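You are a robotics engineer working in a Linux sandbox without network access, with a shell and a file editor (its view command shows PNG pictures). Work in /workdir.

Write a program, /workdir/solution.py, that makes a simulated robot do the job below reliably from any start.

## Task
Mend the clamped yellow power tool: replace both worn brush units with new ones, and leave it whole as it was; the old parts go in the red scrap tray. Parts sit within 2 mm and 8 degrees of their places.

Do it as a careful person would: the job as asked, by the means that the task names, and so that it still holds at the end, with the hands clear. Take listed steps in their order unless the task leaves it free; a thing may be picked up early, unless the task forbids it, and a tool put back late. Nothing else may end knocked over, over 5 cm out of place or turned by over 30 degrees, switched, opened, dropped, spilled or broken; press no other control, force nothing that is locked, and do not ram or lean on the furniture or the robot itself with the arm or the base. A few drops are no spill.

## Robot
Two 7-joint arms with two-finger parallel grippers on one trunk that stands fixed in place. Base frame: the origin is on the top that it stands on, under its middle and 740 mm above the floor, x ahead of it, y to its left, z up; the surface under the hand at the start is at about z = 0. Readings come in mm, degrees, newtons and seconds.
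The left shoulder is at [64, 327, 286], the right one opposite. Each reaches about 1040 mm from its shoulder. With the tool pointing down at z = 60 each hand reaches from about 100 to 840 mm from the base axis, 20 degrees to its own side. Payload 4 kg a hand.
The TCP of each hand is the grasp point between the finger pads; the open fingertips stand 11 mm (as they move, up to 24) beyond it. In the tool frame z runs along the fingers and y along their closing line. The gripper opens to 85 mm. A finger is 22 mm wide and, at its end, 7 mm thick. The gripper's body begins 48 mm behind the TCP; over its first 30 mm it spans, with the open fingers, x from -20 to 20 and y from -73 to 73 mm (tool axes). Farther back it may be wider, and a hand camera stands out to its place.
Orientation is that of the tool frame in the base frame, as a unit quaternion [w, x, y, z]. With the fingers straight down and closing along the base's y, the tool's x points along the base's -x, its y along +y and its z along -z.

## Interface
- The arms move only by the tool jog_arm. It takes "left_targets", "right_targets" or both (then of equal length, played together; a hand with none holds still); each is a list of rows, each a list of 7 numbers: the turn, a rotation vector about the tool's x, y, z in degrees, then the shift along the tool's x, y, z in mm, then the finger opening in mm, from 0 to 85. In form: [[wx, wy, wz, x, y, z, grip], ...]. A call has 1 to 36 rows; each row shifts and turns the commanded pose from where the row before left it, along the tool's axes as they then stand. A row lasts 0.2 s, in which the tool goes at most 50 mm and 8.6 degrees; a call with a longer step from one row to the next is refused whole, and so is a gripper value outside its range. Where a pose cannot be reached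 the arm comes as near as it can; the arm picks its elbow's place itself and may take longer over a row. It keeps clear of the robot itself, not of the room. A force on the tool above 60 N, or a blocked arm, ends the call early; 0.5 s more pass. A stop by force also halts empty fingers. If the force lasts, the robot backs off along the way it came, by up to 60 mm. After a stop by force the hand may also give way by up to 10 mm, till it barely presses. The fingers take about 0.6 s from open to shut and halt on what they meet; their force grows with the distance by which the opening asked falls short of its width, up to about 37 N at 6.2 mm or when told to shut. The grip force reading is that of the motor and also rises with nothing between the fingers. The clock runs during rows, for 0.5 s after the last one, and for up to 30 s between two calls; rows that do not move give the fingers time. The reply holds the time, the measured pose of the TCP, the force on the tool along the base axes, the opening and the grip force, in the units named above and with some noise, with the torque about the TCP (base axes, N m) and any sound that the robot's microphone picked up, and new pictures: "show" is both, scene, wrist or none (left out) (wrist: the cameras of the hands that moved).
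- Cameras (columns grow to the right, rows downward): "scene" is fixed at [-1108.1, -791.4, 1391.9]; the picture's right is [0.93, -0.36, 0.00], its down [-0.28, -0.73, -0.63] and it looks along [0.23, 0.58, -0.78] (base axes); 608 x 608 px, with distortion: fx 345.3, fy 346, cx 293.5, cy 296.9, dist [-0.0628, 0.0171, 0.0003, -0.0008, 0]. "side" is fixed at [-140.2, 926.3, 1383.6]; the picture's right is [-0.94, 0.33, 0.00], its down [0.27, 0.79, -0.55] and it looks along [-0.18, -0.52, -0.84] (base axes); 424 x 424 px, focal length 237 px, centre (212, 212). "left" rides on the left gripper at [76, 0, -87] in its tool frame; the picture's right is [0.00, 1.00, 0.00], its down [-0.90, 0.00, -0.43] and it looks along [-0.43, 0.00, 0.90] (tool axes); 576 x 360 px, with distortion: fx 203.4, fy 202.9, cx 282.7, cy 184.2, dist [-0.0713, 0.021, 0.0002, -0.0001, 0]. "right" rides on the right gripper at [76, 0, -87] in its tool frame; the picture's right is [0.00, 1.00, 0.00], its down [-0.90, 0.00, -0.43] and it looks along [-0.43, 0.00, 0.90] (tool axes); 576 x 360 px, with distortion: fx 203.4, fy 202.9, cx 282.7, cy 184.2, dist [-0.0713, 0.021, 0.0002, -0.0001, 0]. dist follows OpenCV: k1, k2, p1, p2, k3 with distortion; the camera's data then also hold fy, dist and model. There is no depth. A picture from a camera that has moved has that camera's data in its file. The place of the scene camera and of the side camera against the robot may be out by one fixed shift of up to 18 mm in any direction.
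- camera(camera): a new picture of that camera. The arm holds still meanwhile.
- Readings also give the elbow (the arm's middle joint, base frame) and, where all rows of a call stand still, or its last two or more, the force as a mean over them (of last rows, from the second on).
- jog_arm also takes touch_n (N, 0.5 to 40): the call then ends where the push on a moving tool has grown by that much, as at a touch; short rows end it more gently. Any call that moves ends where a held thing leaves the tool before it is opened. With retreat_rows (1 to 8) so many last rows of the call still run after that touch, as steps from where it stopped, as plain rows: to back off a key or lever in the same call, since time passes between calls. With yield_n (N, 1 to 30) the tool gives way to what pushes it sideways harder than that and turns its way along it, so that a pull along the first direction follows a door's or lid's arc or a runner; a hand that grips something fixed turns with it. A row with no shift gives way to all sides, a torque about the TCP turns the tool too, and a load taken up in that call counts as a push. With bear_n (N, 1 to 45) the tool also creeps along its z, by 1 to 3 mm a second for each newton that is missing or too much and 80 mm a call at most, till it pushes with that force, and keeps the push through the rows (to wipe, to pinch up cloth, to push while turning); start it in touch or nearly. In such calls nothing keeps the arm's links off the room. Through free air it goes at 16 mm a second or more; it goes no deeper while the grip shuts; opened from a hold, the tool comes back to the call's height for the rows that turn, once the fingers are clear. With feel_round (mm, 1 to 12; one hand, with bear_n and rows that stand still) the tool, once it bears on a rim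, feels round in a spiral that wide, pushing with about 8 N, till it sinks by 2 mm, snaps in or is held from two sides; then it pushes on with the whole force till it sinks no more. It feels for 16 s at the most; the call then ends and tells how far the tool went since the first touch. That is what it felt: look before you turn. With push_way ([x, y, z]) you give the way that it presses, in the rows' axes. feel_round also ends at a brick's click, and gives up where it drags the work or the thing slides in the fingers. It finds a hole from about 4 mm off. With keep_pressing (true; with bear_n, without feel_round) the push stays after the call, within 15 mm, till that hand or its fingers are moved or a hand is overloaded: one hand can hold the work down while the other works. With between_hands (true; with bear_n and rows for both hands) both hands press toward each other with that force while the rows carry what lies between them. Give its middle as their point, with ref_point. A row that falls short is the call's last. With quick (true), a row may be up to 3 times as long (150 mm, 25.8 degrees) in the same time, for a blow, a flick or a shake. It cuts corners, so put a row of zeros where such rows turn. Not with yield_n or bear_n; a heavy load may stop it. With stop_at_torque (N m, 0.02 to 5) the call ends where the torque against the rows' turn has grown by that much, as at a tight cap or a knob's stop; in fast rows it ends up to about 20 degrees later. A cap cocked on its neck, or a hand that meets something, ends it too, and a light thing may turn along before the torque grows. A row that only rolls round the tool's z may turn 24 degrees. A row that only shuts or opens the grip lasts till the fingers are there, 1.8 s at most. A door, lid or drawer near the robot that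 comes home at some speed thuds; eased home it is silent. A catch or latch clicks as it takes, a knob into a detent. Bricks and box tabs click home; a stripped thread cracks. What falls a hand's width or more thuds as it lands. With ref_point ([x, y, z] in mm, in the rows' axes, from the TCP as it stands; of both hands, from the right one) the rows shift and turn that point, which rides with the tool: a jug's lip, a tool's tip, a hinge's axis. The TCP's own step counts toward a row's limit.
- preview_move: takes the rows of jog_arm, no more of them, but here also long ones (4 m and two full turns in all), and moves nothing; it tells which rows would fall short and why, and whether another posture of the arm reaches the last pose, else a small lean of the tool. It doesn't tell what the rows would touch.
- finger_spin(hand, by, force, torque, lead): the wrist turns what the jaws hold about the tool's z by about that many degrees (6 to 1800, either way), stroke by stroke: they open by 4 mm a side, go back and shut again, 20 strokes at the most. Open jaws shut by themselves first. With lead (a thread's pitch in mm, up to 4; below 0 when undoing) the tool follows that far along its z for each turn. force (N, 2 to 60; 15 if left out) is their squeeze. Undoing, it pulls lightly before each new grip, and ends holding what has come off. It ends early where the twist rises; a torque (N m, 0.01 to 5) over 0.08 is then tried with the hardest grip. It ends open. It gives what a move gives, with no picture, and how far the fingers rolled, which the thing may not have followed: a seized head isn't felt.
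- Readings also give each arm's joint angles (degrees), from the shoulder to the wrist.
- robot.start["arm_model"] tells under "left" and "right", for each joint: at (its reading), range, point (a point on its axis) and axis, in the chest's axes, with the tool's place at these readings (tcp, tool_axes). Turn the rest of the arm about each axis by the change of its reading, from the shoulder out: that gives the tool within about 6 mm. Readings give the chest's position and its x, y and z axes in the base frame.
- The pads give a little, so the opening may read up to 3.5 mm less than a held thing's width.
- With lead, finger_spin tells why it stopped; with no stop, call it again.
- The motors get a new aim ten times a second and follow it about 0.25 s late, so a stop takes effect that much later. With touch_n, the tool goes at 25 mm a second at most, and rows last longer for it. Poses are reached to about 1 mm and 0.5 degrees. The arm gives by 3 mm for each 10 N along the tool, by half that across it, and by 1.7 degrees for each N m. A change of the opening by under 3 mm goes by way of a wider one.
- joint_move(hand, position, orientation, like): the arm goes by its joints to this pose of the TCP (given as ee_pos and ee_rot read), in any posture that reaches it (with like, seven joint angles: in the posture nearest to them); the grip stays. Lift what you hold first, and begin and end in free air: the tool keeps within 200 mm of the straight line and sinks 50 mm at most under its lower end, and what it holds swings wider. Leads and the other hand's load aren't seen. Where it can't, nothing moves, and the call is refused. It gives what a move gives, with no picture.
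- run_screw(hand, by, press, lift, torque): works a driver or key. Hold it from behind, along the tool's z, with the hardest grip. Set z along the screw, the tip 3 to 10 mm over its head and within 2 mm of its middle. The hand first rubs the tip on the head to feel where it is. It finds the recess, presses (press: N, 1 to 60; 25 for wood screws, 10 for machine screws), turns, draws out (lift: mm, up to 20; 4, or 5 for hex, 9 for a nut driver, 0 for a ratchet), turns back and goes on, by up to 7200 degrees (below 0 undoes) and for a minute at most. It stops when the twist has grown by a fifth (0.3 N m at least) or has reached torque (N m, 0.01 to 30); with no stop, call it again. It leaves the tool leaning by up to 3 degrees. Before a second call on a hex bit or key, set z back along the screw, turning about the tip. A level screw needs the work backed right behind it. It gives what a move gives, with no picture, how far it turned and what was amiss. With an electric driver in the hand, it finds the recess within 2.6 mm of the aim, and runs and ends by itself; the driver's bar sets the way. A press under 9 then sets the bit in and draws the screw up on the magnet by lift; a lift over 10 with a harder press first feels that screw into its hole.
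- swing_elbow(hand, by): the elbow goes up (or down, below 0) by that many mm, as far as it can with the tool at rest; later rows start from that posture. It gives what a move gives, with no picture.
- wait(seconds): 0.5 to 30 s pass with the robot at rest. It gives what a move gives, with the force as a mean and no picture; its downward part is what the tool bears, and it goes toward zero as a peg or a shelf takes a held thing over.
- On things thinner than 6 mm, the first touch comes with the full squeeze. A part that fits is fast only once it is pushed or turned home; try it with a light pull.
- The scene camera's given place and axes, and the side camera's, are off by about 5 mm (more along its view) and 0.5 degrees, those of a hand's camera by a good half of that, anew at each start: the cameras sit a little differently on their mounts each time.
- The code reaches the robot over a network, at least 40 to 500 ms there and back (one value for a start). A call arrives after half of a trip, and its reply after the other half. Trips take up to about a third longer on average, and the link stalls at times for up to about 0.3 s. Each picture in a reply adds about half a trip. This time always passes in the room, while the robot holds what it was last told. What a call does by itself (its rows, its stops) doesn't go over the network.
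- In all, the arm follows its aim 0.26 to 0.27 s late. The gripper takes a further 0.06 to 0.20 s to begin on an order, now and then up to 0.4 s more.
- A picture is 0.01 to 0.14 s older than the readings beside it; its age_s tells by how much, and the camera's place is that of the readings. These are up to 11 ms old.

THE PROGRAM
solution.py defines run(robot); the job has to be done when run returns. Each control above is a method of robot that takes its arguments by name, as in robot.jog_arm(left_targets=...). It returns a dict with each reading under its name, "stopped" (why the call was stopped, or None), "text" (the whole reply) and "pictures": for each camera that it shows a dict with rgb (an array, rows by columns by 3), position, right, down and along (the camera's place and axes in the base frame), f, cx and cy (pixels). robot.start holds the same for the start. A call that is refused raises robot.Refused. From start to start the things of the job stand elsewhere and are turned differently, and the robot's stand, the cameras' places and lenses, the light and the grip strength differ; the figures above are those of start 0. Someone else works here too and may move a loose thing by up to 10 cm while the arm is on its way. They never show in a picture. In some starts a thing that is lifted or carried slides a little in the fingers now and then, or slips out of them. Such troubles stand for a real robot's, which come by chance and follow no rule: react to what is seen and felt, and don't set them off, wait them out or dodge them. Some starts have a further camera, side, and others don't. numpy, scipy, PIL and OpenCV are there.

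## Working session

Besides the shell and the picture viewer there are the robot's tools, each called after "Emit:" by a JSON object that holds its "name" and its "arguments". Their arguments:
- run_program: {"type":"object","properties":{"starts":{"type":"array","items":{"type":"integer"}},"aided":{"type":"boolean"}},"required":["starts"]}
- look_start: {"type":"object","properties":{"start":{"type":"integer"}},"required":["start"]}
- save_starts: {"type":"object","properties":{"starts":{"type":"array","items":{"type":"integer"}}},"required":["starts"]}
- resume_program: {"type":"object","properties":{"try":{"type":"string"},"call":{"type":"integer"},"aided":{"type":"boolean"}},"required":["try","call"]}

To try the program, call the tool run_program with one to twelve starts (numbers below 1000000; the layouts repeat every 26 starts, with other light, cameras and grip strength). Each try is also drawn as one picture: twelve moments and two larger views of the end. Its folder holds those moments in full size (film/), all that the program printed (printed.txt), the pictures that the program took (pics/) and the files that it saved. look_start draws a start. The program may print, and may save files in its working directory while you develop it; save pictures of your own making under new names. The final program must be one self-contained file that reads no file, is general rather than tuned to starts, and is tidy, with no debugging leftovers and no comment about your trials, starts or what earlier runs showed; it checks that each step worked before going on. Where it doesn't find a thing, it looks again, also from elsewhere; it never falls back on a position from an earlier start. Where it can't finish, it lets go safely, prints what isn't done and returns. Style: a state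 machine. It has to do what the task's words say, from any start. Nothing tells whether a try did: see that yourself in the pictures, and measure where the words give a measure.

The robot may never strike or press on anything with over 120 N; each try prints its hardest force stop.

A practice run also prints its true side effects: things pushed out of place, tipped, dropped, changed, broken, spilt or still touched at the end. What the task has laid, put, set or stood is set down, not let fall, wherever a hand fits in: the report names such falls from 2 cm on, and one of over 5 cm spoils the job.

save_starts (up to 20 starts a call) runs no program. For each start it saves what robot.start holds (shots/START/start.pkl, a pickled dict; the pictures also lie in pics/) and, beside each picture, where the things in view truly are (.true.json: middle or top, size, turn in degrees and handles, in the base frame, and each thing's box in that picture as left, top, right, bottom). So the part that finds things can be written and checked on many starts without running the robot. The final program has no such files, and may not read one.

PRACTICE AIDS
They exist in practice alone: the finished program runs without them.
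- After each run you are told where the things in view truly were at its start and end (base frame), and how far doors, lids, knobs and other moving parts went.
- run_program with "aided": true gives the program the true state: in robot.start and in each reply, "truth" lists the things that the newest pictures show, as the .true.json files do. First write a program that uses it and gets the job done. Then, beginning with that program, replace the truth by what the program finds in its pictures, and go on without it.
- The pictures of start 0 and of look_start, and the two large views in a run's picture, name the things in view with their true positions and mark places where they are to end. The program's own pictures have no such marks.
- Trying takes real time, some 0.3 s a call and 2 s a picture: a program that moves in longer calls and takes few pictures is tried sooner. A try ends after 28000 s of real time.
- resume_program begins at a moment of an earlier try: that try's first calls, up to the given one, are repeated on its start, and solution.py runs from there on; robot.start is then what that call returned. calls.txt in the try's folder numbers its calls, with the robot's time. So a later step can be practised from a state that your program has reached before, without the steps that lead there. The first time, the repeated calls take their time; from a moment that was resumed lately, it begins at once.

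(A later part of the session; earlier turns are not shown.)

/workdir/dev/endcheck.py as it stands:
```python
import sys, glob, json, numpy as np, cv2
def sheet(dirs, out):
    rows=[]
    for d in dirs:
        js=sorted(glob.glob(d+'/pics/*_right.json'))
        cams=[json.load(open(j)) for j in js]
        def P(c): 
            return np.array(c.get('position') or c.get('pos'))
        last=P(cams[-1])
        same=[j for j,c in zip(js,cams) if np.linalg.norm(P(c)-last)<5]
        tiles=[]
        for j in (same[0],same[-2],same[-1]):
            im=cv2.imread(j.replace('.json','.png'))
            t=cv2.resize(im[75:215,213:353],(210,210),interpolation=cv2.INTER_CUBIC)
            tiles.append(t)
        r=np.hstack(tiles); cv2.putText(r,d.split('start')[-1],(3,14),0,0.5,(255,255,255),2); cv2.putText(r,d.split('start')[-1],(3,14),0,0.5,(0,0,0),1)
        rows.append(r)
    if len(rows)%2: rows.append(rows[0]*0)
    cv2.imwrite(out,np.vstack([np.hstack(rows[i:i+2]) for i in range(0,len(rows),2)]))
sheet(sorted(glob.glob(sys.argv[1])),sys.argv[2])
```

Emit:
{"name": "run_program", "arguments": {"starts": [170003,181114,192225,203336,214447,225558,236669,247780,258891,260002,271113,282224]}}

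```text
start 170003: the program ran to its end; ended at 394 s after 222 calls; force stops 0; side effects: none; picture: runs/044_start170003/film.png
truly, at the start (base frame, mm): tail cover middle [151.0, 5.0, 68.0], turned -90.0 degrees; scrap tray top [31.0, -210.0, 4.0], turned -93.0 degrees; grinder leaflet middle [346.0, 200.0, 133.0], turned -77.0 degrees; loose mains plug middle [427.0, -160.0, 12.0], turned -90.0 degrees; black mains lead middle [377.0, -194.0, 8.0]
truly, at the end (base frame, mm): tail cover middle [151.0, 5.0, 68.0], turned -90.0 degrees; worn brush unit middle [55.0, -216.0, 17.0], turned -93.0 degrees; worn brush unit middle [15.0, -217.0, 17.0], turned 86.0 degrees; scrap tray top [31.0, -210.0, 4.0], turned -93.0 degrees; grinder leaflet middle [346.0, 200.0, 133.0], turned -77.0 degrees; spares tray middle [4.0, 127.0, 4.0], turned -77.0 degrees; black mains lead middle [377.0, -194.0, 8.0]; loose mains plug middle [427.0, -160.0, 12.0], turned -90.0 degrees; red scrap tray middle [31.0, -210.0, 11.0], turned -93.0 degrees
Done: both brush units are new, the worn ones are in the scrap tray and the cover is shut.

start 181114: the program ran to its end; ended at 376 s after 221 calls; force stops 0; side effects: none; picture: runs/044_start181114/film.png
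truly, at the start (base frame, mm): tail cover middle [151.0, 5.0, 68.0], turned -90.0 degrees; scrap tray top [31.0, -210.0, 4.0], turned -93.0 degrees; grinder leaflet middle [400.0, 255.0, 133.0], turned -94.0 degrees; loose mains plug middle [427.0, -160.0, 12.0], turned -90.0 degrees; black mains lead middle [377.0, -194.0, 8.0]
truly, at the end (base frame, mm): tail cover middle [151.0, 5.0, 68.0], turned -90.0 degrees; worn brush unit middle [52.0, -213.0, 17.0], turned -92.0 degrees; worn brush unit middle [20.0, -215.0, 17.0], turned 84.0 degrees; scrap tray top [31.0, -210.0, 4.0], turned -93.0 degrees; grinder leaflet middle [400.0, 255.0, 133.0], turned -94.0 degrees; black mains lead middle [377.0, -194.0, 8.0]; loose mains plug middle [427.0, -160.0, 12.0], turned -90.0 degrees; spares tray middle [8.0, 163.0, 4.0], turned -115.0 degrees; red scrap tray middle [31.0, -210.0, 11.0], turned -93.0 degrees
Done: both brush units are new, the worn ones are in the scrap tray and the cover is shut.

start 192225: the program ran to its end; ended at 367 s after 219 calls; force stops 0; side effects: none; picture: runs/044_start192225/film.png
truly, at the start (base frame, mm): tail cover middle [151.0, 5.0, 68.0], turned -90.0 degrees; scrap tray top [31.0, -210.0, 4.0], turned -93.0 degrees; grinder leaflet middle [401.0, 116.0, 133.0], turned -71.0 degrees; loose mains plug middle [427.0, -160.0, 12.0], turned -90.0 degrees; black mains lead middle [377.0, -194.0, 8.0]
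truly, at the end (base frame, mm): tail cover middle [151.0, 5.0, 68.0], turned -90.0 degrees; worn brush unit middle [53.0, -215.0, 17.0], turned -92.0 degrees; worn brush unit middle [22.0, -218.0, 17.0], turned 91.0 degrees; scrap tray top [31.0, -210.0, 4.0], turned -93.0 degrees; grinder leaflet middle [401.0, 116.0, 133.0], turned -71.0 degrees; black mains lead middle [377.0, -194.0, 8.0]; spares tray middle [6.0, 142.0, 4.0], turned -96.0 degrees; loose mains plug middle [427.0, -160.0, 12.0], turned -90.0 degrees; red scrap tray middle [31.0, -210.0, 11.0], turned -93.0 degrees
Done: both brush units are new, the worn ones are in the scrap tray and the cover is shut.

start 203336: the program ran to its end; ended at 444 s after 223 calls; force stops 0; side effects: none; picture: runs/044_start203336/film.png
truly, at the start (base frame, mm): tail cover middle [151.0, 5.0, 68.0], turned -90.0 degrees; scrap tray top [31.0, -210.0, 4.0], turned -93.0 degrees; grinder leaflet middle [492.0, 189.0, 133.0], turned -92.0 degrees; loose mains plug middle [427.0, -160.0, 12.0], turned -90.0 degrees; black mains lead middle [377.0, -194.0, 8.0]
truly, at the end (base frame, mm): tail cover middle [151.0, 5.0, 68.0], turned -90.0 degrees; worn brush unit middle [51.0, -214.0, 17.0], turned -93.0 degrees; worn brush unit middle [18.0, -216.0, 17.0], turned 87.0 degrees; scrap tray top [31.0, -210.0, 4.0], turned -93.0 degrees; grinder leaflet middle [492.0, 189.0, 133.0], turned -92.0 degrees; black mains lead middle [377.0, -194.0, 8.0]; spares tray middle [17.0, 166.0, 4.0], turned -97.0 degrees; loose mains plug middle [427.0, -160.0, 12.0], turned -90.0 degrees; red scrap tray middle [31.0, -210.0, 11.0], turned -93.0 degrees
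Done: both brush units are new, the worn ones are in the scrap tray and the cover is shut.

start 214447: the program ran to its end; ended at 412 s after 223 calls; force stops 0; side effects: none; picture: runs/044_start214447/film.png
truly, at the start (base frame, mm): tail cover middle [151.0, 5.0, 68.0], turned -90.0 degrees; scrap tray top [31.0, -210.0, 4.0], turned -93.0 degrees; grinder leaflet middle [428.0, 117.0, 133.0], turned -104.0 degrees; loose mains plug middle [427.0, -160.0, 12.0], turned -90.0 degrees; black mains lead middle [377.0, -194.0, 8.0]
truly, at the end (base frame, mm): tail cover middle [151.0, 5.0, 68.0], turned -90.0 degrees; worn brush unit middle [49.0, -219.0, 17.0], turned -92.0 degrees; worn brush unit middle [25.0, -220.0, 17.0], turned 91.0 degrees; scrap tray top [31.0, -210.0, 4.0], turned -93.0 degrees; grinder leaflet middle [428.0, 117.0, 133.0], turned -104.0 degrees; spares tray middle [8.0, 127.0, 4.0], turned -64.0 degrees; black mains lead middle [377.0, -194.0, 8.0]; loose mains plug middle [427.0, -160.0, 12.0], turned -90.0 degrees; red scrap tray middle [31.0, -210.0, 11.0], turned -93.0 degrees
Done: both brush units are new, the worn ones are in the scrap tray and the cover is shut.

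start 225558: the program ran to its end; ended at 398 s after 228 calls; force stops 0; side effects: none; picture: runs/044_start225558/film.png
truly, at the start (base frame, mm): tail cover middle [151.0, 5.0, 68.0], turned -90.0 degrees; scrap tray top [31.0, -210.0, 4.0], turned -93.0 degrees; grinder leaflet middle [434.0, 112.0, 133.0], turned -81.0 degrees; loose mains plug middle [427.0, -160.0, 12.0], turned -90.0 degrees; black mains lead middle [377.0, -194.0, 8.0]; stator middle [208.0, 645.0, 33.0], turned -90.0 degrees
truly, at the end (base frame, mm): tail cover middle [151.0, 5.0, 68.0], turned -90.0 degrees; worn brush unit middle [53.0, -211.0, 17.0], turned -93.0 degrees; worn brush unit middle [21.0, -215.0, 17.0], turned 90.0 degrees; scrap tray top [31.0, -210.0, 4.0], turned -93.0 degrees; grinder leaflet middle [434.0, 112.0, 133.0], turned -81.0 degrees; black mains lead middle [377.0, -194.0, 8.0]; loose mains plug middle [427.0, -160.0, 12.0], turned -90.0 degrees; spares tray middle [12.0, 196.0, 4.0], turned -59.0 degrees; stator middle [208.0, 645.0, 33.0], turned -90.0 degrees; red scrap tray middle [31.0, -210.0, 11.0], turned -93.0 degrees
Done: both brush units are new, the worn ones are in the scrap tray and the cover is shut.

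start 236669: the program ran to its end; ended at 469 s after 252 calls; force stops 0; side effects: none; picture: runs/044_start236669/film.png
truly, at the start (base frame, mm): tail cover middle [151.0, 5.0, 68.0], turned -90.0 degrees; scrap tray top [31.0, -210.0, 4.0], turned -93.0 degrees; grinder leaflet middle [368.0, 242.0, 133.0], turned -90.0 degrees; loose mains plug middle [427.0, -160.0, 12.0], turned -90.0 degrees; black mains lead middle [377.0, -194.0, 8.0]; stator middle [208.0, 645.0, 33.0], turned -90.0 degrees
truly, at the end (base frame, mm): tail cover middle [151.0, 5.0, 68.0], turned -90.0 degrees; worn brush unit middle [51.0, -213.0, 17.0], turned -92.0 degrees; worn brush unit middle [18.0, -213.0, 17.0], turned 89.0 degrees; scrap tray top [31.0, -210.0, 4.0], turned -93.0 degrees; grinder leaflet middle [368.0, 242.0, 133.0], turned -90.0 degrees; black mains lead middle [377.0, -194.0, 8.0]; loose mains plug middle [427.0, -160.0, 12.0], turned -90.0 degrees; spares tray middle [26.0, 178.0, 4.0], turned -93.0 degrees; stator middle [208.0, 645.0, 33.0], turned -90.0 degrees; red scrap tray middle [31.0, -210.0, 11.0], turned -93.0 degrees
seat_unit: the new unit did not go into its pocket
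Done: both brush units are new, the worn ones are in the scrap tray and the cover is shut.

start 247780: the program ran to its end; ended at 422 s after 244 calls; force stops 0; side effects: none; picture: runs/044_start247780/film.png
truly, at the start (base frame, mm): tail cover middle [151.0, 5.0, 68.0], turned -90.0 degrees; scrap tray top [31.0, -210.0, 4.0], turned -93.0 degrees; grinder leaflet middle [421.0, 223.0, 133.0], turned -103.0 degrees; loose mains plug middle [427.0, -160.0, 12.0], turned -90.0 degrees; black mains lead middle [377.0, -194.0, 8.0]; stator middle [208.0, 645.0, 33.0], turned -90.0 degrees
truly, at the end (base frame, mm): tail cover middle [151.0, 5.0, 68.0], turned -90.0 degrees; worn brush unit middle [52.0, -216.0, 17.0], turned -93.0 degrees; worn brush unit middle [22.0, -213.0, 17.0], turned 91.0 degrees; scrap tray top [31.0, -210.0, 4.0], turned -93.0 degrees; grinder leaflet middle [421.0, 223.0, 133.0], turned -103.0 degrees; spares tray middle [29.0, 147.0, 4.0], turned -76.0 degrees; black mains lead middle [377.0, -194.0, 8.0]; loose mains plug middle [427.0, -160.0, 12.0], turned -90.0 degrees; red scrap tray middle [31.0, -210.0, 11.0], turned -93.0 degrees; stator middle [208.0, 645.0, 33.0], turned -90.0 degrees
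close_cover: the tail cover has left the fingers
Done: both brush units are new, the worn ones are in the scrap tray and the cover is shut.

start 258891: the program ran to its end; ended at 394 s after 222 calls; force stops 0; side effects: none; picture: runs/044_start258891/film.png
truly, at the start (base frame, mm): tail cover middle [151.0, 5.0, 68.0], turned -90.0 degrees; scrap tray top [31.0, -210.0, 4.0], turned -93.0 degrees; grinder leaflet middle [452.0, 107.0, 133.0], turned -97.0 degrees; loose mains plug middle [427.0, -160.0, 12.0], turned -90.0 degrees; black mains lead middle [377.0, -194.0, 8.0]; stator middle [208.0, 645.0, 33.0], turned -90.0 degrees; fan cowl middle [96.0, 525.0, 21.0], turned -90.0 degrees
truly, at the end (base frame, mm): tail cover middle [151.0, 5.0, 68.0], turned -90.0 degrees; worn brush unit middle [54.0, -213.0, 17.0], turned -92.0 degrees; worn brush unit middle [23.0, -215.0, 17.0], turned 88.0 degrees; scrap tray top [31.0, -210.0, 4.0], turned -93.0 degrees; grinder leaflet middle [452.0, 107.0, 133.0], turned -97.0 degrees; black mains lead middle [377.0, -194.0, 8.0]; loose mains plug middle [427.0, -160.0, 12.0], turned -90.0 degrees; spares tray middle [9.0, 158.0, 4.0], turned -105.0 degrees; stator middle [208.0, 645.0, 33.0], turned -90.0 degrees; red scrap tray middle [31.0, -210.0, 11.0], turned -93.0 degrees; fan cowl middle [96.0, 525.0, 21.0], turned -90.0 degrees
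Done: both brush units are new, the worn ones are in the scrap tray and the cover is shut.

start 260002: the program ran to its end; ended at 391 s after 223 calls; force stops 0; side effects: none; picture: runs/044_start260002/film.png
truly, at the start (base frame, mm): tail cover middle [151.0, 5.0, 68.0], turned -90.0 degrees; scrap tray top [31.0, -210.0, 4.0], turned -93.0 degrees; grinder leaflet middle [343.0, 188.0, 133.0], turned -87.0 degrees; motor leaflet middle [435.0, 830.0, 133.0], turned -90.0 degrees; stator middle [208.0, 645.0, 33.0], turned -90.0 degrees; loose mains plug middle [427.0, -160.0, 12.0], turned -90.0 degrees; black mains lead middle [377.0, -194.0, 8.0]; fan cowl middle [96.0, 525.0, 21.0], turned -90.0 degrees
truly, at the end (base frame, mm): tail cover middle [151.0, 5.0, 68.0], turned -90.0 degrees; worn brush unit middle [51.0, -217.0, 17.0], turned -93.0 degrees; worn brush unit middle [19.0, -213.0, 17.0], turned 90.0 degrees; scrap tray top [31.0, -210.0, 4.0], turned -93.0 degrees; motor leaflet middle [435.0, 830.0, 133.0], turned -90.0 degrees; grinder leaflet middle [343.0, 188.0, 133.0], turned -87.0 degrees; stator middle [208.0, 645.0, 33.0], turned -90.0 degrees; black mains lead middle [377.0, -194.0, 8.0]; loose mains plug middle [427.0, -160.0, 12.0], turned -90.0 degrees; spares tray middle [3.0, 206.0, 4.0], turned -80.0 degrees; red scrap tray middle [31.0, -210.0, 11.0], turned -93.0 degrees; fan cowl middle [96.0, 525.0, 21.0], turned -90.0 degrees
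Done: both brush units are new, the worn ones are in the scrap tray and the cover is shut.

start 271113: the program ran to its end; ended at 434 s after 228 calls; force stops 0; side effects: none; picture: runs/044_start271113/film.png
truly, at the start (base frame, mm): tail cover middle [151.0, 5.0, 68.0], turned -90.0 degrees; scrap tray top [31.0, -210.0, 4.0], turned -93.0 degrees; grinder leaflet middle [353.0, 226.0, 133.0], turned -84.0 degrees; loose mains plug middle [427.0, -160.0, 12.0], turned -90.0 degrees; black mains lead middle [377.0, -194.0, 8.0]
truly, at the end (base frame, mm): tail cover middle [151.0, 5.0, 68.0], turned -90.0 degrees; worn brush unit middle [50.0, -217.0, 17.0], turned -94.0 degrees; worn brush unit middle [18.0, -215.0, 17.0], turned 87.0 degrees; scrap tray top [31.0, -210.0, 4.0], turned -93.0 degrees; grinder leaflet middle [353.0, 226.0, 133.0], turned -84.0 degrees; black mains lead middle [377.0, -194.0, 8.0]; spares tray middle [25.0, 173.0, 4.0], turned -80.0 degrees; loose mains plug middle [427.0, -160.0, 12.0], turned -90.0 degrees; red scrap tray middle [31.0, -210.0, 11.0], turned -93.0 degrees
Done: both brush units are new, the worn ones are in the scrap tray and the cover is shut.

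start 282224: the program ran to its end; ended at 380 s after 222 calls; force stops 0; side effects: none; picture: runs/044_start282224/film.png
truly, at the start (base frame, mm): tail cover middle [151.0, 5.0, 68.0], turned -90.0 degrees; scrap tray top [31.0, -210.0, 4.0], turned -93.0 degrees; grinder leaflet middle [354.0, 187.0, 133.0], turned -77.0 degrees; loose mains plug middle [428.0, -160.0, 12.0], turned -90.0 degrees; black mains lead middle [377.0, -194.0, 8.0]
truly, at the end (base frame, mm): tail cover middle [151.0, 5.0, 68.0], turned -90.0 degrees; worn brush unit middle [54.0, -215.0, 17.0], turned -92.0 degrees; worn brush unit middle [23.0, -214.0, 17.0], turned 89.0 degrees; scrap tray top [31.0, -210.0, 4.0], turned -93.0 degrees; grinder leaflet middle [354.0, 187.0, 133.0], turned -77.0 degrees; black mains lead middle [377.0, -194.0, 8.0]; loose mains plug middle [428.0, -160.0, 12.0], turned -90.0 degrees; spares tray middle [-1.0, 162.0, 4.0], turned -83.0 degrees; red scrap tray middle [31.0, -210.0, 11.0], turned -93.0 degrees
Done: both brush units are new, the worn ones are in the scrap tray and the cover is shut.
```

```bash
cd /workdir && python3 dev/margins.py 'runs/044*' && python3 dev/endcheck.py 'runs/044_start*' tmp/e044.png
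```

```text
calib                            n= 12 min 2208.00 (044_start282224) med 2448.50 max 3221.00 (044_start260002)
feel                             n=  4
heard close_cover                n= 12
heard press_cover                n=  4
match check_tray scrap           n= 24 min 0.77 (044_start214447) med 0.80 max 0.82 (044_start282224)
match fetch_cover tail           n= 26 min 0.79 (044_start203336) med 0.90 max 0.94 (044_start214447)
match fetch_unit new             n= 50 min 0.70 (044_start192225) med 0.83 max 0.92 (044_start236669)
match scrap_unit scrap           n= 24 min 0.77 (044_start192225) med 0.79 max 0.83 (044_start282224)
moved close_cover 1v             n= 12 min 0.30 (044_start236669) med 0.93 max 1.93 (044_start203336)
moved fetch_cover 1v             n= 13 min 0.14 (044_start247780) med 0.36 max 0.71 (044_start192225)
moved fetch_cover 2v             n= 13 min 0.54 (044_start214447) med 1.46 max 3.05 (044_start282224)
moved fetch_unit 1v              n= 25 min 0.00 (044_start282224) med 0.32 max 1.20 (044_start181114)
moved fetch_unit 2v              n= 25 min 0.35 (044_start236669) med 4.79 max 7.04 (044_start236669)
moved find_grinder 2v            n= 12 min 0.41 (044_start214447) med 1.21 max 3.01 (044_start170003)
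moved open_cover 1v              n= 12 min 0.30 (044_start181114) med 0.59 max 1.05 (044_start203336)
moved press_cover 1v             n= 12 min 0.00 (044_start271113) med 0.22 max 0.45 (044_start258891)
moved seat_unit 1v               n= 25 min 0.00 (044_start271113) med 0.60 max 2.50 (044_start203336)
moved survey 7v                  n= 12 min 0.80 (044_start271113) med 2.26 max 6.59 (044_start192225)
n check_pockets                  n= 60
n check_tray                     n= 24
n close_cover                    n= 13
n end                            n= 12
n fetch_cover                    n= 13
n fetch_unit                     n= 25
n find_grinder                   n= 12
n open_cover                     n= 12
n press_cover                    n= 12
n press_unit                     n= 24
n pull_unit                      n= 24
n scrap_unit                     n= 24
n seat_unit                      n= 25
n set_aside                      n= 13
n survey                         n= 12
proud press_cover                n= 12 min -0.42 (044_start214447) med 0.14 max 0.51 (044_start192225)
proud press_unit                 n= 24 min -0.62 (044_start214447) med -0.30 max 0.06 (044_start236669)
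q close_cover 1v                 n= 12 min 0.87 (044_start214447) med 0.92 max 0.95 (044_start236669)
q fetch_cover 1v                 n= 13 min 0.84 (044_start214447) med 0.93 max 0.95 (044_start258891)
q fetch_cover 2v                 n= 13 min 0.93 (044_start214447) med 0.97 max 0.98 (044_start258891)
q fetch_unit 1v                  n= 25 min 0.71 (044_start258891) med 0.76 max 0.82 (044_start260002)
q fetch_unit 2v                  n= 25 min 0.78 (044_start282224) med 0.85 max 0.89 (044_start260002)
q find_grinder 2v                n= 12 min 0.97 (044_start214447) med 0.99 max 0.99 (044_start271113)
q open_cover 1v                  n= 12 min 0.87 (044_start214447) med 0.93 max 0.94 (044_start236669)
q press_cover 1v                 n= 12 min 0.93 (044_start214447) med 0.97 max 0.99 (044_start192225)
q seat_unit 1v                   n= 25 min 0.56 (044_start225558) med 0.83 max 0.89 (044_start260002)
q survey 7v                      n= 12 min 0.94 (044_start214447) med 0.98 max 0.99 (044_start236669)
soot check_tray                  n= 24 min 362.00 (044_start214447) med 572.50 max 898.00 (044_start260002)
soot scrap_unit                  n= 24 min 0.00 (044_start170003) med 165.50 max 426.00 (044_start260002)
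stop z close_cover 15N           n= 12 min 76.60 (044_start260002) med 77.95 max 79.10 (044_start282224)
stop z press_cover 17N           n= 12 min 104.10 (044_start214447) med 104.20 max 104.50 (044_start192225)
stop z press_unit 12N            n= 24 min 94.70 (044_start192225) med 94.80 max 95.10 (044_start181114)
stop z scrap_unit 3N             n= 24 min 43.10 (044_start258891) med 44.70 max 46.30 (044_start247780)
stop z seat_unit 10N             n= 23 min 84.60 (044_start203336) med 87.20 max 89.20 (044_start247780)
stop z seat_unit 6N              n= 21 min 84.60 (044_start203336) med 87.60 max 99.70 (044_start236669)
stop z set_aside 3N              n= 13 min 22.70 (044_start260002) med 23.30 max 41.10 (044_start236669)
```

```bash
cd /workdir && grep -n -A32 -m1 "== seat_unit" runs/044_start236669/log.txt | cut -c1-220; echo ......; grep -n "==" runs/044_start236669/log.txt | cut -c1-200; echo; grep -n -A70 -m1 "== close_cover" runs/044_start247780/log.txt | cut -c1-220
```

```text
146:== seat_unit cover=parked ['empty', 'empty'] scrapped=2 real 318 tail[[318,-324]] new [[24,153]] scra[[30,-207]]
147-   #126 t228 n8  [ 30.6 200.8 170.1] yaw -178.9 z[ 0.  0. -1.] f [1.7, 0.0, 0.8] open 16.0 25.1  
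148-   #127 t232 n12  [173.   16.2 170.2] yaw -179.8 z[-0. -0. -1.] f [0.5, 0.5, 0.2] open 16.0 25.1  
149-   #128 t235 n12 {'touch_n': 8} [172.6  17.6 118.6] yaw -179.8 z[-0.    0.01 -1.  ] f [0.7, -0.4, 0.1] open 16.0 24.9  
150-   look 20
151-      fit 1v [170.2  17.7 101.8] yaw -179.8 z[ 0.   -0.02  1.  ] q 0.88 moved [ 0.   0.  -0.5]
152-   #130 t237 n5  [172.8  16.6 102. ] yaw -179.8 z[ 0.    0.01 -1.  ] f [0.4, -0.2, 0.1] open 16.0 24.8  
153-   #131 t238 n10 {'touch_n': 6} [172.2  16.9  99.7] yaw -179.8 z[-0.    0.01 -1.  ] f [0.2, 0.0, -0.3] open 16.0 25.1 stopped in row 4 (right hand): the force 
154-   #132 t240 n2  [173.4  16.3 101.7] yaw -179.8 z[ 0.    0.01 -1.  ] f [-0.1, -0.3, 0.5] open 16.0 24.9  
155-   #133 t257 n4 {'bear_n': 10, 'feel_round': 4} [174.1  17.5  96.5] yaw 179.9 z[-0.01  0.   -1.  ] f [-8.9, -2.6, 12.2] open 16.0 25.2  
156-   #134 t258 n5  [179.2  17.3 107.9] yaw 179.9 z[-0. -0. -1.] f [-0.3, 1.0, 0.0] open 16.0 24.9  
157-== set_aside cover=parked ['empty', 'empty'] scrapped=2 real 363 tail[[318,-324]] new [[24,153]] scra[[30,-207]]
158-   #136 t261 n6  [179.7  17.8 145.2] yaw 179.8 z[ 0.  0. -1.] f [0.5, -0.8, -0.1] open 16.0 25.0  
159-   #137 t265 n18  [ 417.1 -395.6  145.9] yaw 179.9 z[ 0.  0. -1.] f [0.9, -0.6, -0.3] open 16.0 25.1  
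160-   #138 t269 n18 {'touch_n': 8} [ 416.9 -394.9   60.9] yaw 179.9 z[ 0.  0. -1.] f [0.6, -0.3, -0.3] open 16.0 24.9  
161-   #139 t272 n15 {'touch_n': 3} [ 417.1 -396.5   41.1] yaw 179.9 z[ 0.  0. -1.] f [-0.1, 0.2, 0.9] open 16.0 24.6 stopped in row 9 (right hand): the force 
162-   #140 t274 n3  [ 417.1 -396.5   41.1] yaw 179.9 z[ 0.  0. -1.] f [0.4, 0.0, 0.8] open 31.7 0.1  
163-   #141 t276 n6  [ 416.8 -396.    70.9] yaw 179.9 z[ 0.  0. -1.] f [-0.1, -0.4, 0.2] open 31.7 0.0  
164-== fetch_unit cover=parked ['empty', 'empty'] scrapped=2 real 382 tail[[318,-324]] new [[414,-396],[24,153]] scra[[30,-207]]
165-   #143 t277 n5  [ 416.3 -396.1   93.6] yaw 179.9 z[ 0. -0. -1.] f [0.4, 1.1, -0.7] open 31.7 0.0  
166-   #144 t279 n5  [ 448.3 -395.2   95. ] yaw 179.9 z[ 0.  0. -1.] f [-0.1, 0.0, 0.1] open 31.7 0.1  
167-   look 21
168-      match new brush unit 0.92 [ 418.9 -396.9   24.5] yaw 180.0 z[0. 0. 1.]
169-   #147 t284 n5  [ 421.1 -396.6   96.1] yaw 179.9 z[ 0. -0. -1.] f [0.3, -0.1, 0.0] open 31.7 0.1  
170-   #148 t287 n9 {'touch_n': 8} [ 421.1 -396.8   59.7] yaw 179.9 z[ 0.  0. -1.] f [0.5, 0.0, 0.4] open 31.7 0.0  
171-   look 22
172-      match new brush unit 0.81 [ 418.  -396.1   24.5] yaw 180.0 z[0. 0. 1.]
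173-      fit 2v [ 418.2 -396.3   24.7] yaw -179.2 z[0. 0. 1.] q 0.86 moved [-0.2  0.2  0.2]
174-   #150 t290 n1  [ 420.4 -395.8   59.8] yaw -179.1 z[-0.  0. -1.] f [-0.7, -0.5, -0.1] open 31.7 0.0  
175-   #151 t292 n6 {'touch_n': 4} [ 420.6 -396.5   40.9] yaw -179.1 z[-0.  0. -1.] f [-0.9, -0.7, -0.5] open 31.7 0.1  
176-   look 23
177-      fit 1v [ 417.8 -396.1   24.7] yaw -178.7 z[0. 0. 1.] q 0.82 moved [ 0.4 -0.2  0. ]
178-   #153 t294 n3  [ 421.3 -396.5   40.9] yaw -179.1 z[-0.  0. -1.] f [-0.5, 0.0, 0.5] open 15.9 24.7  
......
1:== find_grinder cover=shut ['worn', 'worn'] scrapped=0 real 0 
9:== survey cover=shut ['worn', 'worn'] scrapped=0 real 15 
40:== open_cover cover=shut ['worn', 'worn'] scrapped=0 real 95 new [[26,201],[22,157]] scra[[31,-213]]
50:== set_aside cover=astray ['worn', 'worn'] scrapped=0 real 130 new [[26,201],[22,157]] scra[[31,-213]]
57:== check_pockets cover=parked ['worn', 'worn'] scrapped=0 real 153 tail[[318,-324]] new [[26,201],[22,157]] scra[[31,-213]]
63:== pull_unit cover=parked ['worn', 'worn'] scrapped=0 real 161 tail[[318,-324]] new [[26,201],[22,157]] scra[[31,-213]]
71:== scrap_unit cover=parked ['empty', 'worn'] scrapped=0 real 178 tail[[318,-324]] new [[26,201],[22,157]] scra[[31,-213]]
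83:== check_tray cover=parked ['empty', 'worn'] scrapped=0 real 204 tail[[318,-324]] new [[26,201],[22,157]] scra[[30,-207]]
89:== check_pockets cover=parked ['empty', 'worn'] scrapped=1 real 209 tail[[318,-324]] new [[26,201],[22,157]] scra[[31,-213]]
95:== pull_unit cover=parked ['empty', 'worn'] scrapped=1 real 217 tail[[318,-324]] new [[26,201],[22,157]] scra[[31,-213]]
103:== scrap_unit cover=parked ['empty', 'empty'] scrapped=1 real 231 tail[[318,-324]] new [[26,201],[22,157]] scra[[31,-213]]
115:== check_tray cover=parked ['empty', 'empty'] scrapped=1 real 260 tail[[318,-324]] new [[26,201],[22,157]] scra[[30,-207]]
121:== check_pockets cover=parked ['empty', 'empty'] scrapped=2 real 266 tail[[318,-324]] new [[26,201],[22,157]] scra[[30,-207]]
127:== fetch_unit cover=parked ['empty', 'empty'] scrapped=2 real 274 tail[[318,-324]] new [[26,201],[22,157]] scra[[30,-207]]
146:== seat_unit cover=parked ['empty', 'empty'] scrapped=2 real 318 tail[[318,-324]] new [[24,153]] scra[[30,-207]]
157:== set_aside cover=parked ['empty', 'empty'] scrapped=2 real 363 tail[[318,-324]] new [[24,153]] scra[[30,-207]]
164:== fetch_unit cover=parked ['empty', 'empty'] scrapped=2 real 382 tail[[318,-324]] new [[414,-396],[24,153]] scra[[30,-207]]
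181:== seat_unit cover=parked ['empty', 'empty'] scrapped=2 real 410 tail[[318,-324]] new [[24,153]] scra[[30,-207]]
192:== press_unit cover=parked ['loose', 'empty'] scrapped=2 real 432 tail[[318,-324]] new [[24,153]] scra[[30,-207]]
199:== check_pockets cover=parked ['new', 'empty'] scrapped=2 real 444 tail[[318,-324]] new [[24,153]] scra[[30,-207]]
205:== fetch_unit cover=parked ['new', 'empty'] scrapped=2 real 456 tail[[318,-324]] new [[24,153]] scra[[30,-207]]
223:== seat_unit cover=parked ['new', 'empty'] scrapped=2 real 535 tail[[318,-324]] scra[[30,-207]]
234:== press_unit cover=parked ['new', 'loose'] scrapped=2 real 587 tail[[318,-324]] scra[[30,-207]]
241:== check_pockets cover=parked ['new', 'new'] scrapped=2 real 602 tail[[318,-324]] scra[[30,-207]]
247:== fetch_cover cover=parked ['new', 'new'] scrapped=2 real 612 tail[[318,-324]] scra[[30,-207]]
267:== close_cover cover=astray ['new', 'new'] scrapped=2 real 657 scra[[30,-207]]
278:== press_cover cover=on ['new', 'new'] scrapped=2 real 687 tail[[151,6]] scra[[30,-207]]
290:== end cover=shut ['new', 'new'] scrapped=2 real 707 tail[[151,6]] scra[[30,-207]]

236:== close_cover cover=astray ['new', 'new'] scrapped=2 real 489 scra[[31,-208]]
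237-   #203 t350 n7  [ 317.2 -324.8  128.3] yaw 0.5 z[-0.  0. -1.] f [-0.4, 0.0, 0.1] open 42.0 0.0 stopped in row 7 (right hand): the held  
238-== fetch_cover cover=astray ['new', 'new'] scrapped=2 real 495 tail[[317,-325]] scra[[31,-208]]
239-   #205 t357 n27  [ 351.9 -324.2  128.3] yaw 180.0 z[ 0.  0. -1.] f [-0.2, 0.0, -0.4] open 42.0 0.0  
240-   #206 t359 n8 {'touch_n': 8} [ 351.5 -325.2   95.1] yaw 180.0 z[ 0.  0. -1.] f [0.0, -0.4, 0.4] open 42.0 0.1  
241-   look 30
242-      match tail cover 0.87 [ 313.8 -301.5   26.3] yaw -15.0 z[0. 0. 1.]
243-      previews refused 1 right hand would fall short: row 12, 13, 14, 15, 16, 17, 18, 19 (row 12: joint 6, 7 at its end (1 is at the shoulder); short by 1.0 mm and 12.0 degrees; another
244-   #210 t361 n4  [ 351.2 -324.2  110.3] yaw 180.0 z[-0. -0. -1.] f [0.4, -0.6, 0.0] open 42.0 0.1  
245-   #211 t363 n3  [ 351.1 -324.2  110.3] yaw 180.0 z[-0. -0. -1.] f [0.1, 0.6, -0.2] open 72.3 0.2  
246-   #212 t370 n29  [ 314.5 -301.2  109.5] yaw -15.1 z[ 0. -0. -1.] f [-0.9, 0.0, 0.8] open 72.3 0.1  
247-   #213 t372 n10 {'touch_n': 8} [ 314.3 -301.7   66.9] yaw -14.9 z[-0.  0. -1.] f [0.0, 0.6, -0.4] open 72.3 0.1  
248-   look 31
249-      match tail cover 0.86 [ 318.  -302.6   26.3] yaw -20.0 z[0. 0. 1.]
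250-      fit 2v [ 316.2 -302.    26.3] yaw -18.5 z[0. 0. 1.] q 0.97 moved [-2.  -0.1  0. ]
251-   #215 t374 n2  [ 316.6 -301.    66.9] yaw -18.5 z[ 0. -0. -1.] f [-0.6, -0.5, -0.9] open 72.3 0.1  
252-   #216 t377 n13 {'touch_n': 4} [ 316.8 -301.4   21.5] yaw -18.4 z[ 0. -0. -1.] f [-0.4, 0.1, -0.3] open 72.3 0.0  
253-   look 32
254-      fit 1v [ 316.4 -302.2   26.3] yaw -18.4 z[0. 0. 1.] q 0.93 moved [ 0.3 -0.1  0. ]
255-   #218 t378 n3  [ 316.8 -301.4   21.8] yaw -18.4 z[ 0. -0. -1.] f [-0.1, -0.5, 1.3] open 57.9 20.0  
256-   #219 t380 n2  [ 316.8 -301.4   21.8] yaw -18.4 z[ 0. -0. -1.] f [0.4, 0.2, 0.6] open 57.9 20.2  
257-   #220 t381 n5  [ 316.9 -301.4   37.2] yaw -18.4 z[ 0. -0. -1.] f [0.9, -0.1, -0.2] open 57.9 19.8  
258-== close_cover cover=astray ['new', 'new'] scrapped=2 real 565 scra[[31,-208]]
259-   #222 t383 n7  [ 316.9 -301.6  128. ] yaw -18.4 z[ 0. -0. -1.] f [-1.0, 0.5, -0.9] open 57.9 19.4  
260-   #223 t388 n18  [150.4   1.5 127.8] yaw 89.7 z[-0.02  0.01 -1.  ] f [-0.6, -0.4, 0.0] open 57.9 19.5  
261-   #224 t389 n4 {'touch_n': 8} [151.5   2.1 117.9] yaw 89.6 z[-0.02  0.01 -1.  ] f [-0.9, 0.2, -0.2] open 57.9 20.0  
262-   look 33
263-      fit 1v [151.5   2.1 122.7] yaw 89.4 z[ 0.03 -0.01  1.  ] q 0.93 moved [0.4 0.1 0. ]
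264-   #226 t391 n5  [151.7   5.1 103.8] yaw 89.8 z[-0.01  0.   -1.  ] f [-0.6, 0.4, 0.0] open 57.9 19.3  
265-   #227 t394 n7 {'touch_n': 5} [150.9   5.6  86.1] yaw 89.8 z[-0.01  0.   -1.  ] f [-0.2, -0.1, -0.7] open 57.9 20.1  
266-   #228 t396 n11 {'touch_n': 15} [151.3   6.2  77.9] yaw 89.9 z[-0.01  0.   -1.  ] f [0.4, -1.6, 0.8] open 57.9 19.9 stopped in row 11 (right hand): the forc heard: snap
267-   #229 t398 n3  [150.6   7.   77.8] yaw 89.9 z[-0.01  0.   -1.  ] f [0.0, -1.3, -0.8] open 74.0 0.0  
268-   #230 t400 n6  [151.5   5.2 112.2] yaw 89.9 z[-0.01  0.   -1.  ] f [-0.3, -0.6, 0.6] open 74.0 0.1  
269-== press_cover cover=on ['new', 'new'] scrapped=2 real 609 tail[[151,6]] scra[[31,-208]]
270-   #232 t402 n4  [150.9   6.4 125.9] yaw 89.9 z[-0.01  0.   -1.  ] f [-0.6, -0.2, 0.0] open 74.0 0.0  
271-   #233 t404 n3  [150.4   6.3 125.5] yaw 89.9 z[-0.01  0.   -1.  ] f [0.0, 0.1, -0.4] open 0.1 15.9  
272-   #234 t405 n4 {'touch_n': 8} [151.    6.7 114.7] yaw 89.9 z[-0.01  0.   -1.  ] f [-0.4, -0.7, 0.3] open 0.1 15.9  
273-   #235 t408 n13 {'touch_n': 17} [150.7   5.1 104.4] yaw 89.9 z[-0.01  0.   -1.  ] f [-0.4, 0.2, 0.6] open 0.1 9.8 stopped in row 13 (right hand): the forc 
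274-   #236 t410 n4  [150.3   5.4 119.3] yaw 89.9 z[-0.  0. -1.] f [0.1, -0.8, 0.0] open 0.1 16.4  
275-      proud 0.26
276-   #238 t412 n5  [150.1   6.6 149.6] yaw 89.9 z[-0.01  0.   -1.  ] f [-0.3, 1.0, 0.2] open 0.1 16.4  
277-   #239 t413 n6  [151.6 -29.1 150.5] yaw 90.4 z[ 0.  0. -1.] f [-0.3, -0.2, 0.0] open 0.1 16.4  
278-   look 34
279-      fit 1v [151.1   5.7  82.4] yaw 90.1 z[0. 0. 1.] q 0.97 moved [-0.  -0.1  0. ]
280-== end cover=shut ['new', 'new'] scrapped=2 real 629 tail[[151,6]] scra[[31,-208]]
281-   #242 t416 n10  [150.6 -28.9 329.1] yaw 90.4 z[ 0.  0. -1.] f [-0.9, 0.1, 0.7] open 0.1 16.5  
282-   #243 t420 n16  [228.9  20.8 330.1] yaw 179.9 z[ 0. -0. -1.] f [0.3, -0.3, -0.7] open 0.1 16.8  
283-   #244 t422 n3  [228.8  20.8 330.1] yaw 179.9 z[ 0. -0. -1.] f [-0.1, 0.4, -0.6] open 84.9 0.0  
```

View /workdir/tmp/e044.png

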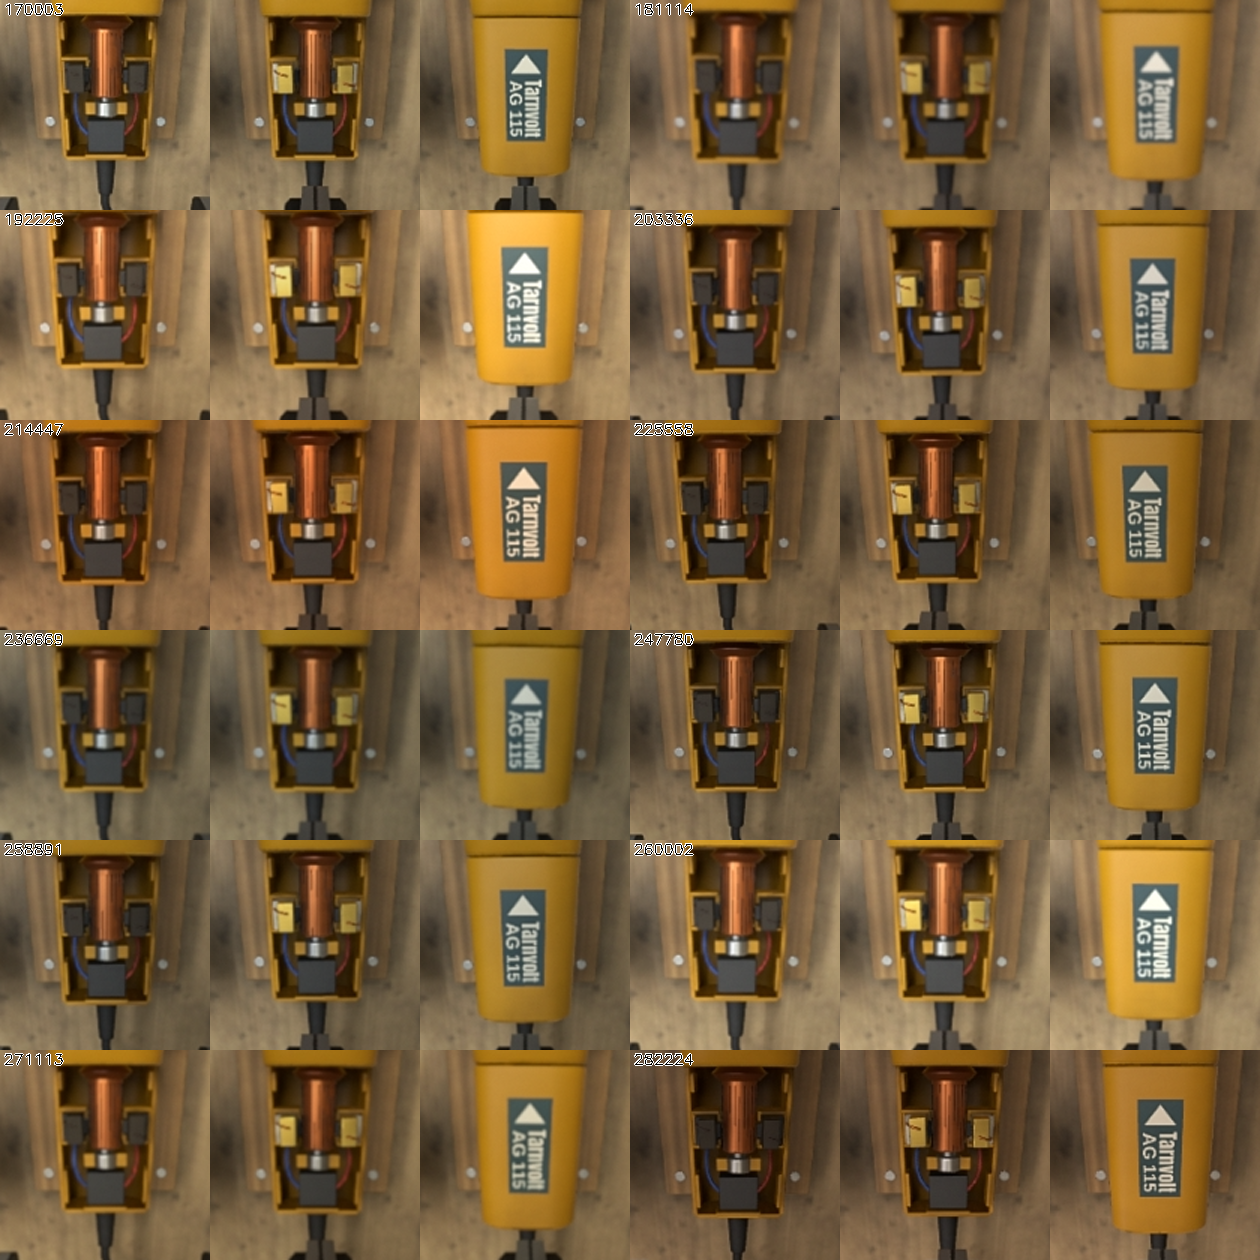

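```bash
cd /workdir && for f in runs/044*/log.txt; do echo -n "$(dirname $f | cut -d_ -f2): "; awk '/^==/{st=$2} /heard/{s=$0; sub(/.*heard:/,"",s); printf "%s:%s |", st, s}' $f; echo; done; echo; for f in $(grep -l feel_round runs/04[134]*/log.txt runs/025*/log.txt); do echo $f; grep -B5 -A2 feel_round $f | cut -c1-200; done
```

```text
start170003: open_cover: pop |close_cover: snap |
start181114: open_cover: pop |close_cover: snap |
start192225: open_cover: pop |close_cover: snap |close_cover: pop |press_cover: snap |
start203336: open_cover: pop |close_cover: snap |close_cover: pop |press_cover: snap |
start214447: open_cover: pop |close_cover: snap |close_cover: pop |press_cover: snap |
start225558: open_cover: pop |close_cover: snap |
start236669: open_cover: pop |close_cover: snap |
start247780: open_cover: pop |close_cover: snap |
start258891: open_cover: pop |close_cover: snap |
start260002: open_cover: pop |close_cover: snap |
start271113: open_cover: pop |close_cover: snap |close_cover: pop |press_cover: snap |
start282224: open_cover: pop |close_cover: snap |

runs/044_start225558/log.txt
   look 25
      fit 1v [132.8  17.3 103.8] yaw 0.1 z[-0.    0.03  1.  ] q 0.56 moved [0.  0.  0.9]
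   #170 t288 n5  [129.7  17.5 100.6] yaw -0.5 z[ 0.  0. -1.] f [0.2, -0.7, 0.2] open 16.0 28.3  
   #171 t290 n10 {'touch_n': 6} [129.5  17.5  96.8] yaw -0.5 z[ 0. -0. -1.] f [-0.3, -0.1, -0.5] open 16.0 27.7 stopped in row 5 (right hand): the force 
   #172 t291 n2  [129.6  17.1  99.3] yaw -0.5 z[ 0.  0. -1.] f [-0.3, 0.3, 0.3] open 16.0 27.7  
   #173 t309 n4 {'bear_n': 10, 'feel_round': 4} [129.5  16.6  86. ] yaw 0.3 z[ 0.  0. -1.] f [2.2, -1.3, 9.5] open 16.0 27.8  
   #174 t311 n6 {'touch_n': 10} [129.2  16.7  86.1] yaw 0.3 z[ 0.01  0.   -1.  ] f [1.1, -0.3, 1.0] open 16.0 28.0 stopped in row 6 (right hand): the force 
   #175 t312 n3  [127.8  16.3  86. ] yaw 0.3 z[ 0.   -0.01 -1.  ] f [0.1, -0.2, -0.7] open 28.1 0.1  
runs/044_start236669/log.txt
   look 20
      fit 1v [170.2  17.7 101.8] yaw -179.8 z[ 0.   -0.02  1.  ] q 0.88 moved [ 0.   0.  -0.5]
   #130 t237 n5  [172.8  16.6 102. ] yaw -179.8 z[ 0.    0.01 -1.  ] f [0.4, -0.2, 0.1] open 16.0 24.8  
   #131 t238 n10 {'touch_n': 6} [172.2  16.9  99.7] yaw -179.8 z[-0.    0.01 -1.  ] f [0.2, 0.0, -0.3] open 16.0 25.1 stopped in row 4 (right hand): the force 
   #132 t240 n2  [173.4  16.3 101.7] yaw -179.8 z[ 0.    0.01 -1.  ] f [-0.1, -0.3, 0.5] open 16.0 24.9  
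   #133 t257 n4 {'bear_n': 10, 'feel_round': 4} [174.1  17.5  96.5] yaw 179.9 z[-0.01  0.   -1.  ] f [-8.9, -2.6, 12.2] open 16.0 25.2  
   #134 t258 n5  [179.2  17.3 107.9] yaw 179.9 z[-0. -0. -1.] f [-0.3, 1.0, 0.0] open 16.0 24.9  
== set_aside cover=parked ['empty', 'empty'] scrapped=2 real 363 tail[[318,-324]] new [[24,153]] scra[[30,-207]]
runs/044_start247780/log.txt
   look 20
      fit 1v [169.7  16.8 103.2] yaw -179.7 z[-0.   -0.03  1.  ] q 0.83 moved [0.  0.  0.2]
   #130 t227 n5  [172.2  17.2 101. ] yaw 179.8 z[ 0.  0. -1.] f [-0.1, -0.5, -1.1] open 15.8 19.6  
   #131 t229 n10 {'touch_n': 6} [171.8  16.7  95. ] yaw 179.8 z[ 0.  0. -1.] f [-0.8, 0.0, 0.4] open 15.8 19.1 stopped in row 5 (right hand): the force 
   #132 t230 n2  [172.8  17.2  96.1] yaw 179.7 z[ 0. -0. -1.] f [0.0, -0.6, 0.3] open 15.8 19.9  
   #133 t232 n4 {'bear_n': 10, 'feel_round': 4} [172.1  16.9  86.2] yaw 179.8 z[-0.01  0.   -1.  ] f [-0.3, 0.6, 1.2] open 15.8 19.5 stopped in row 4 (right hand): it sank a 
   #134 t234 n6 {'touch_n': 10} [172.   16.9  86.2] yaw 179.8 z[-0.01  0.   -1.  ] f [-0.2, -0.7, 0.4] open 15.8 20.3 stopped in row 6 (right hand): the force 
   #135 t236 n3  [172.   16.9  86.2] yaw 179.8 z[-0.01  0.   -1.  ] f [-0.7, 0.2, -0.1] open 28.0 0.2  
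runs/044_start271113/log.txt
   look 20
      fit 1v [169.6  17.7 101.6] yaw -179.5 z[0.   0.01 1.  ] q 0.85 moved [ 0.   0.  -0.1]
   #130 t242 n5  [171.8  16.9 101.6] yaw -179.5 z[-0.  0. -1.] f [0.7, 0.4, -0.4] open 15.9 37.2  
   #131 t244 n10 {'touch_n': 6} [173.2  17.2  97.8] yaw -179.5 z[-0.  0. -1.] f [-0.3, -0.1, 0.2] open 15.9 37.3 stopped in row 5 (right hand): the force 
   #132 t245 n2  [173.   17.1 100.4] yaw -179.5 z[-0.  0. -1.] f [0.0, 0.6, 0.9] open 15.9 37.0  
   #133 t263 n4 {'bear_n': 10, 'feel_round': 4} [172.3  16.4  87.4] yaw 179.7 z[ 0.01  0.01 -1.  ] f [2.6, 1.8, 11.2] open 15.9 37.5  
   #134 t265 n6 {'touch_n': 10} [171.7  16.2  87.4] yaw 179.7 z[ 0.01  0.01 -1.  ] f [-0.1, 1.9, 0.9] open 15.9 37.5 stopped in row 6 (right hand): the force 
   #135 t267 n3  [170.7  14.4  87.5] yaw 179.8 z[-0.    0.01 -1.  ] f [-0.7, 0.4, 0.0] open 28.0 0.2  grep: runs/025*/log.txt: No such file or directory
```

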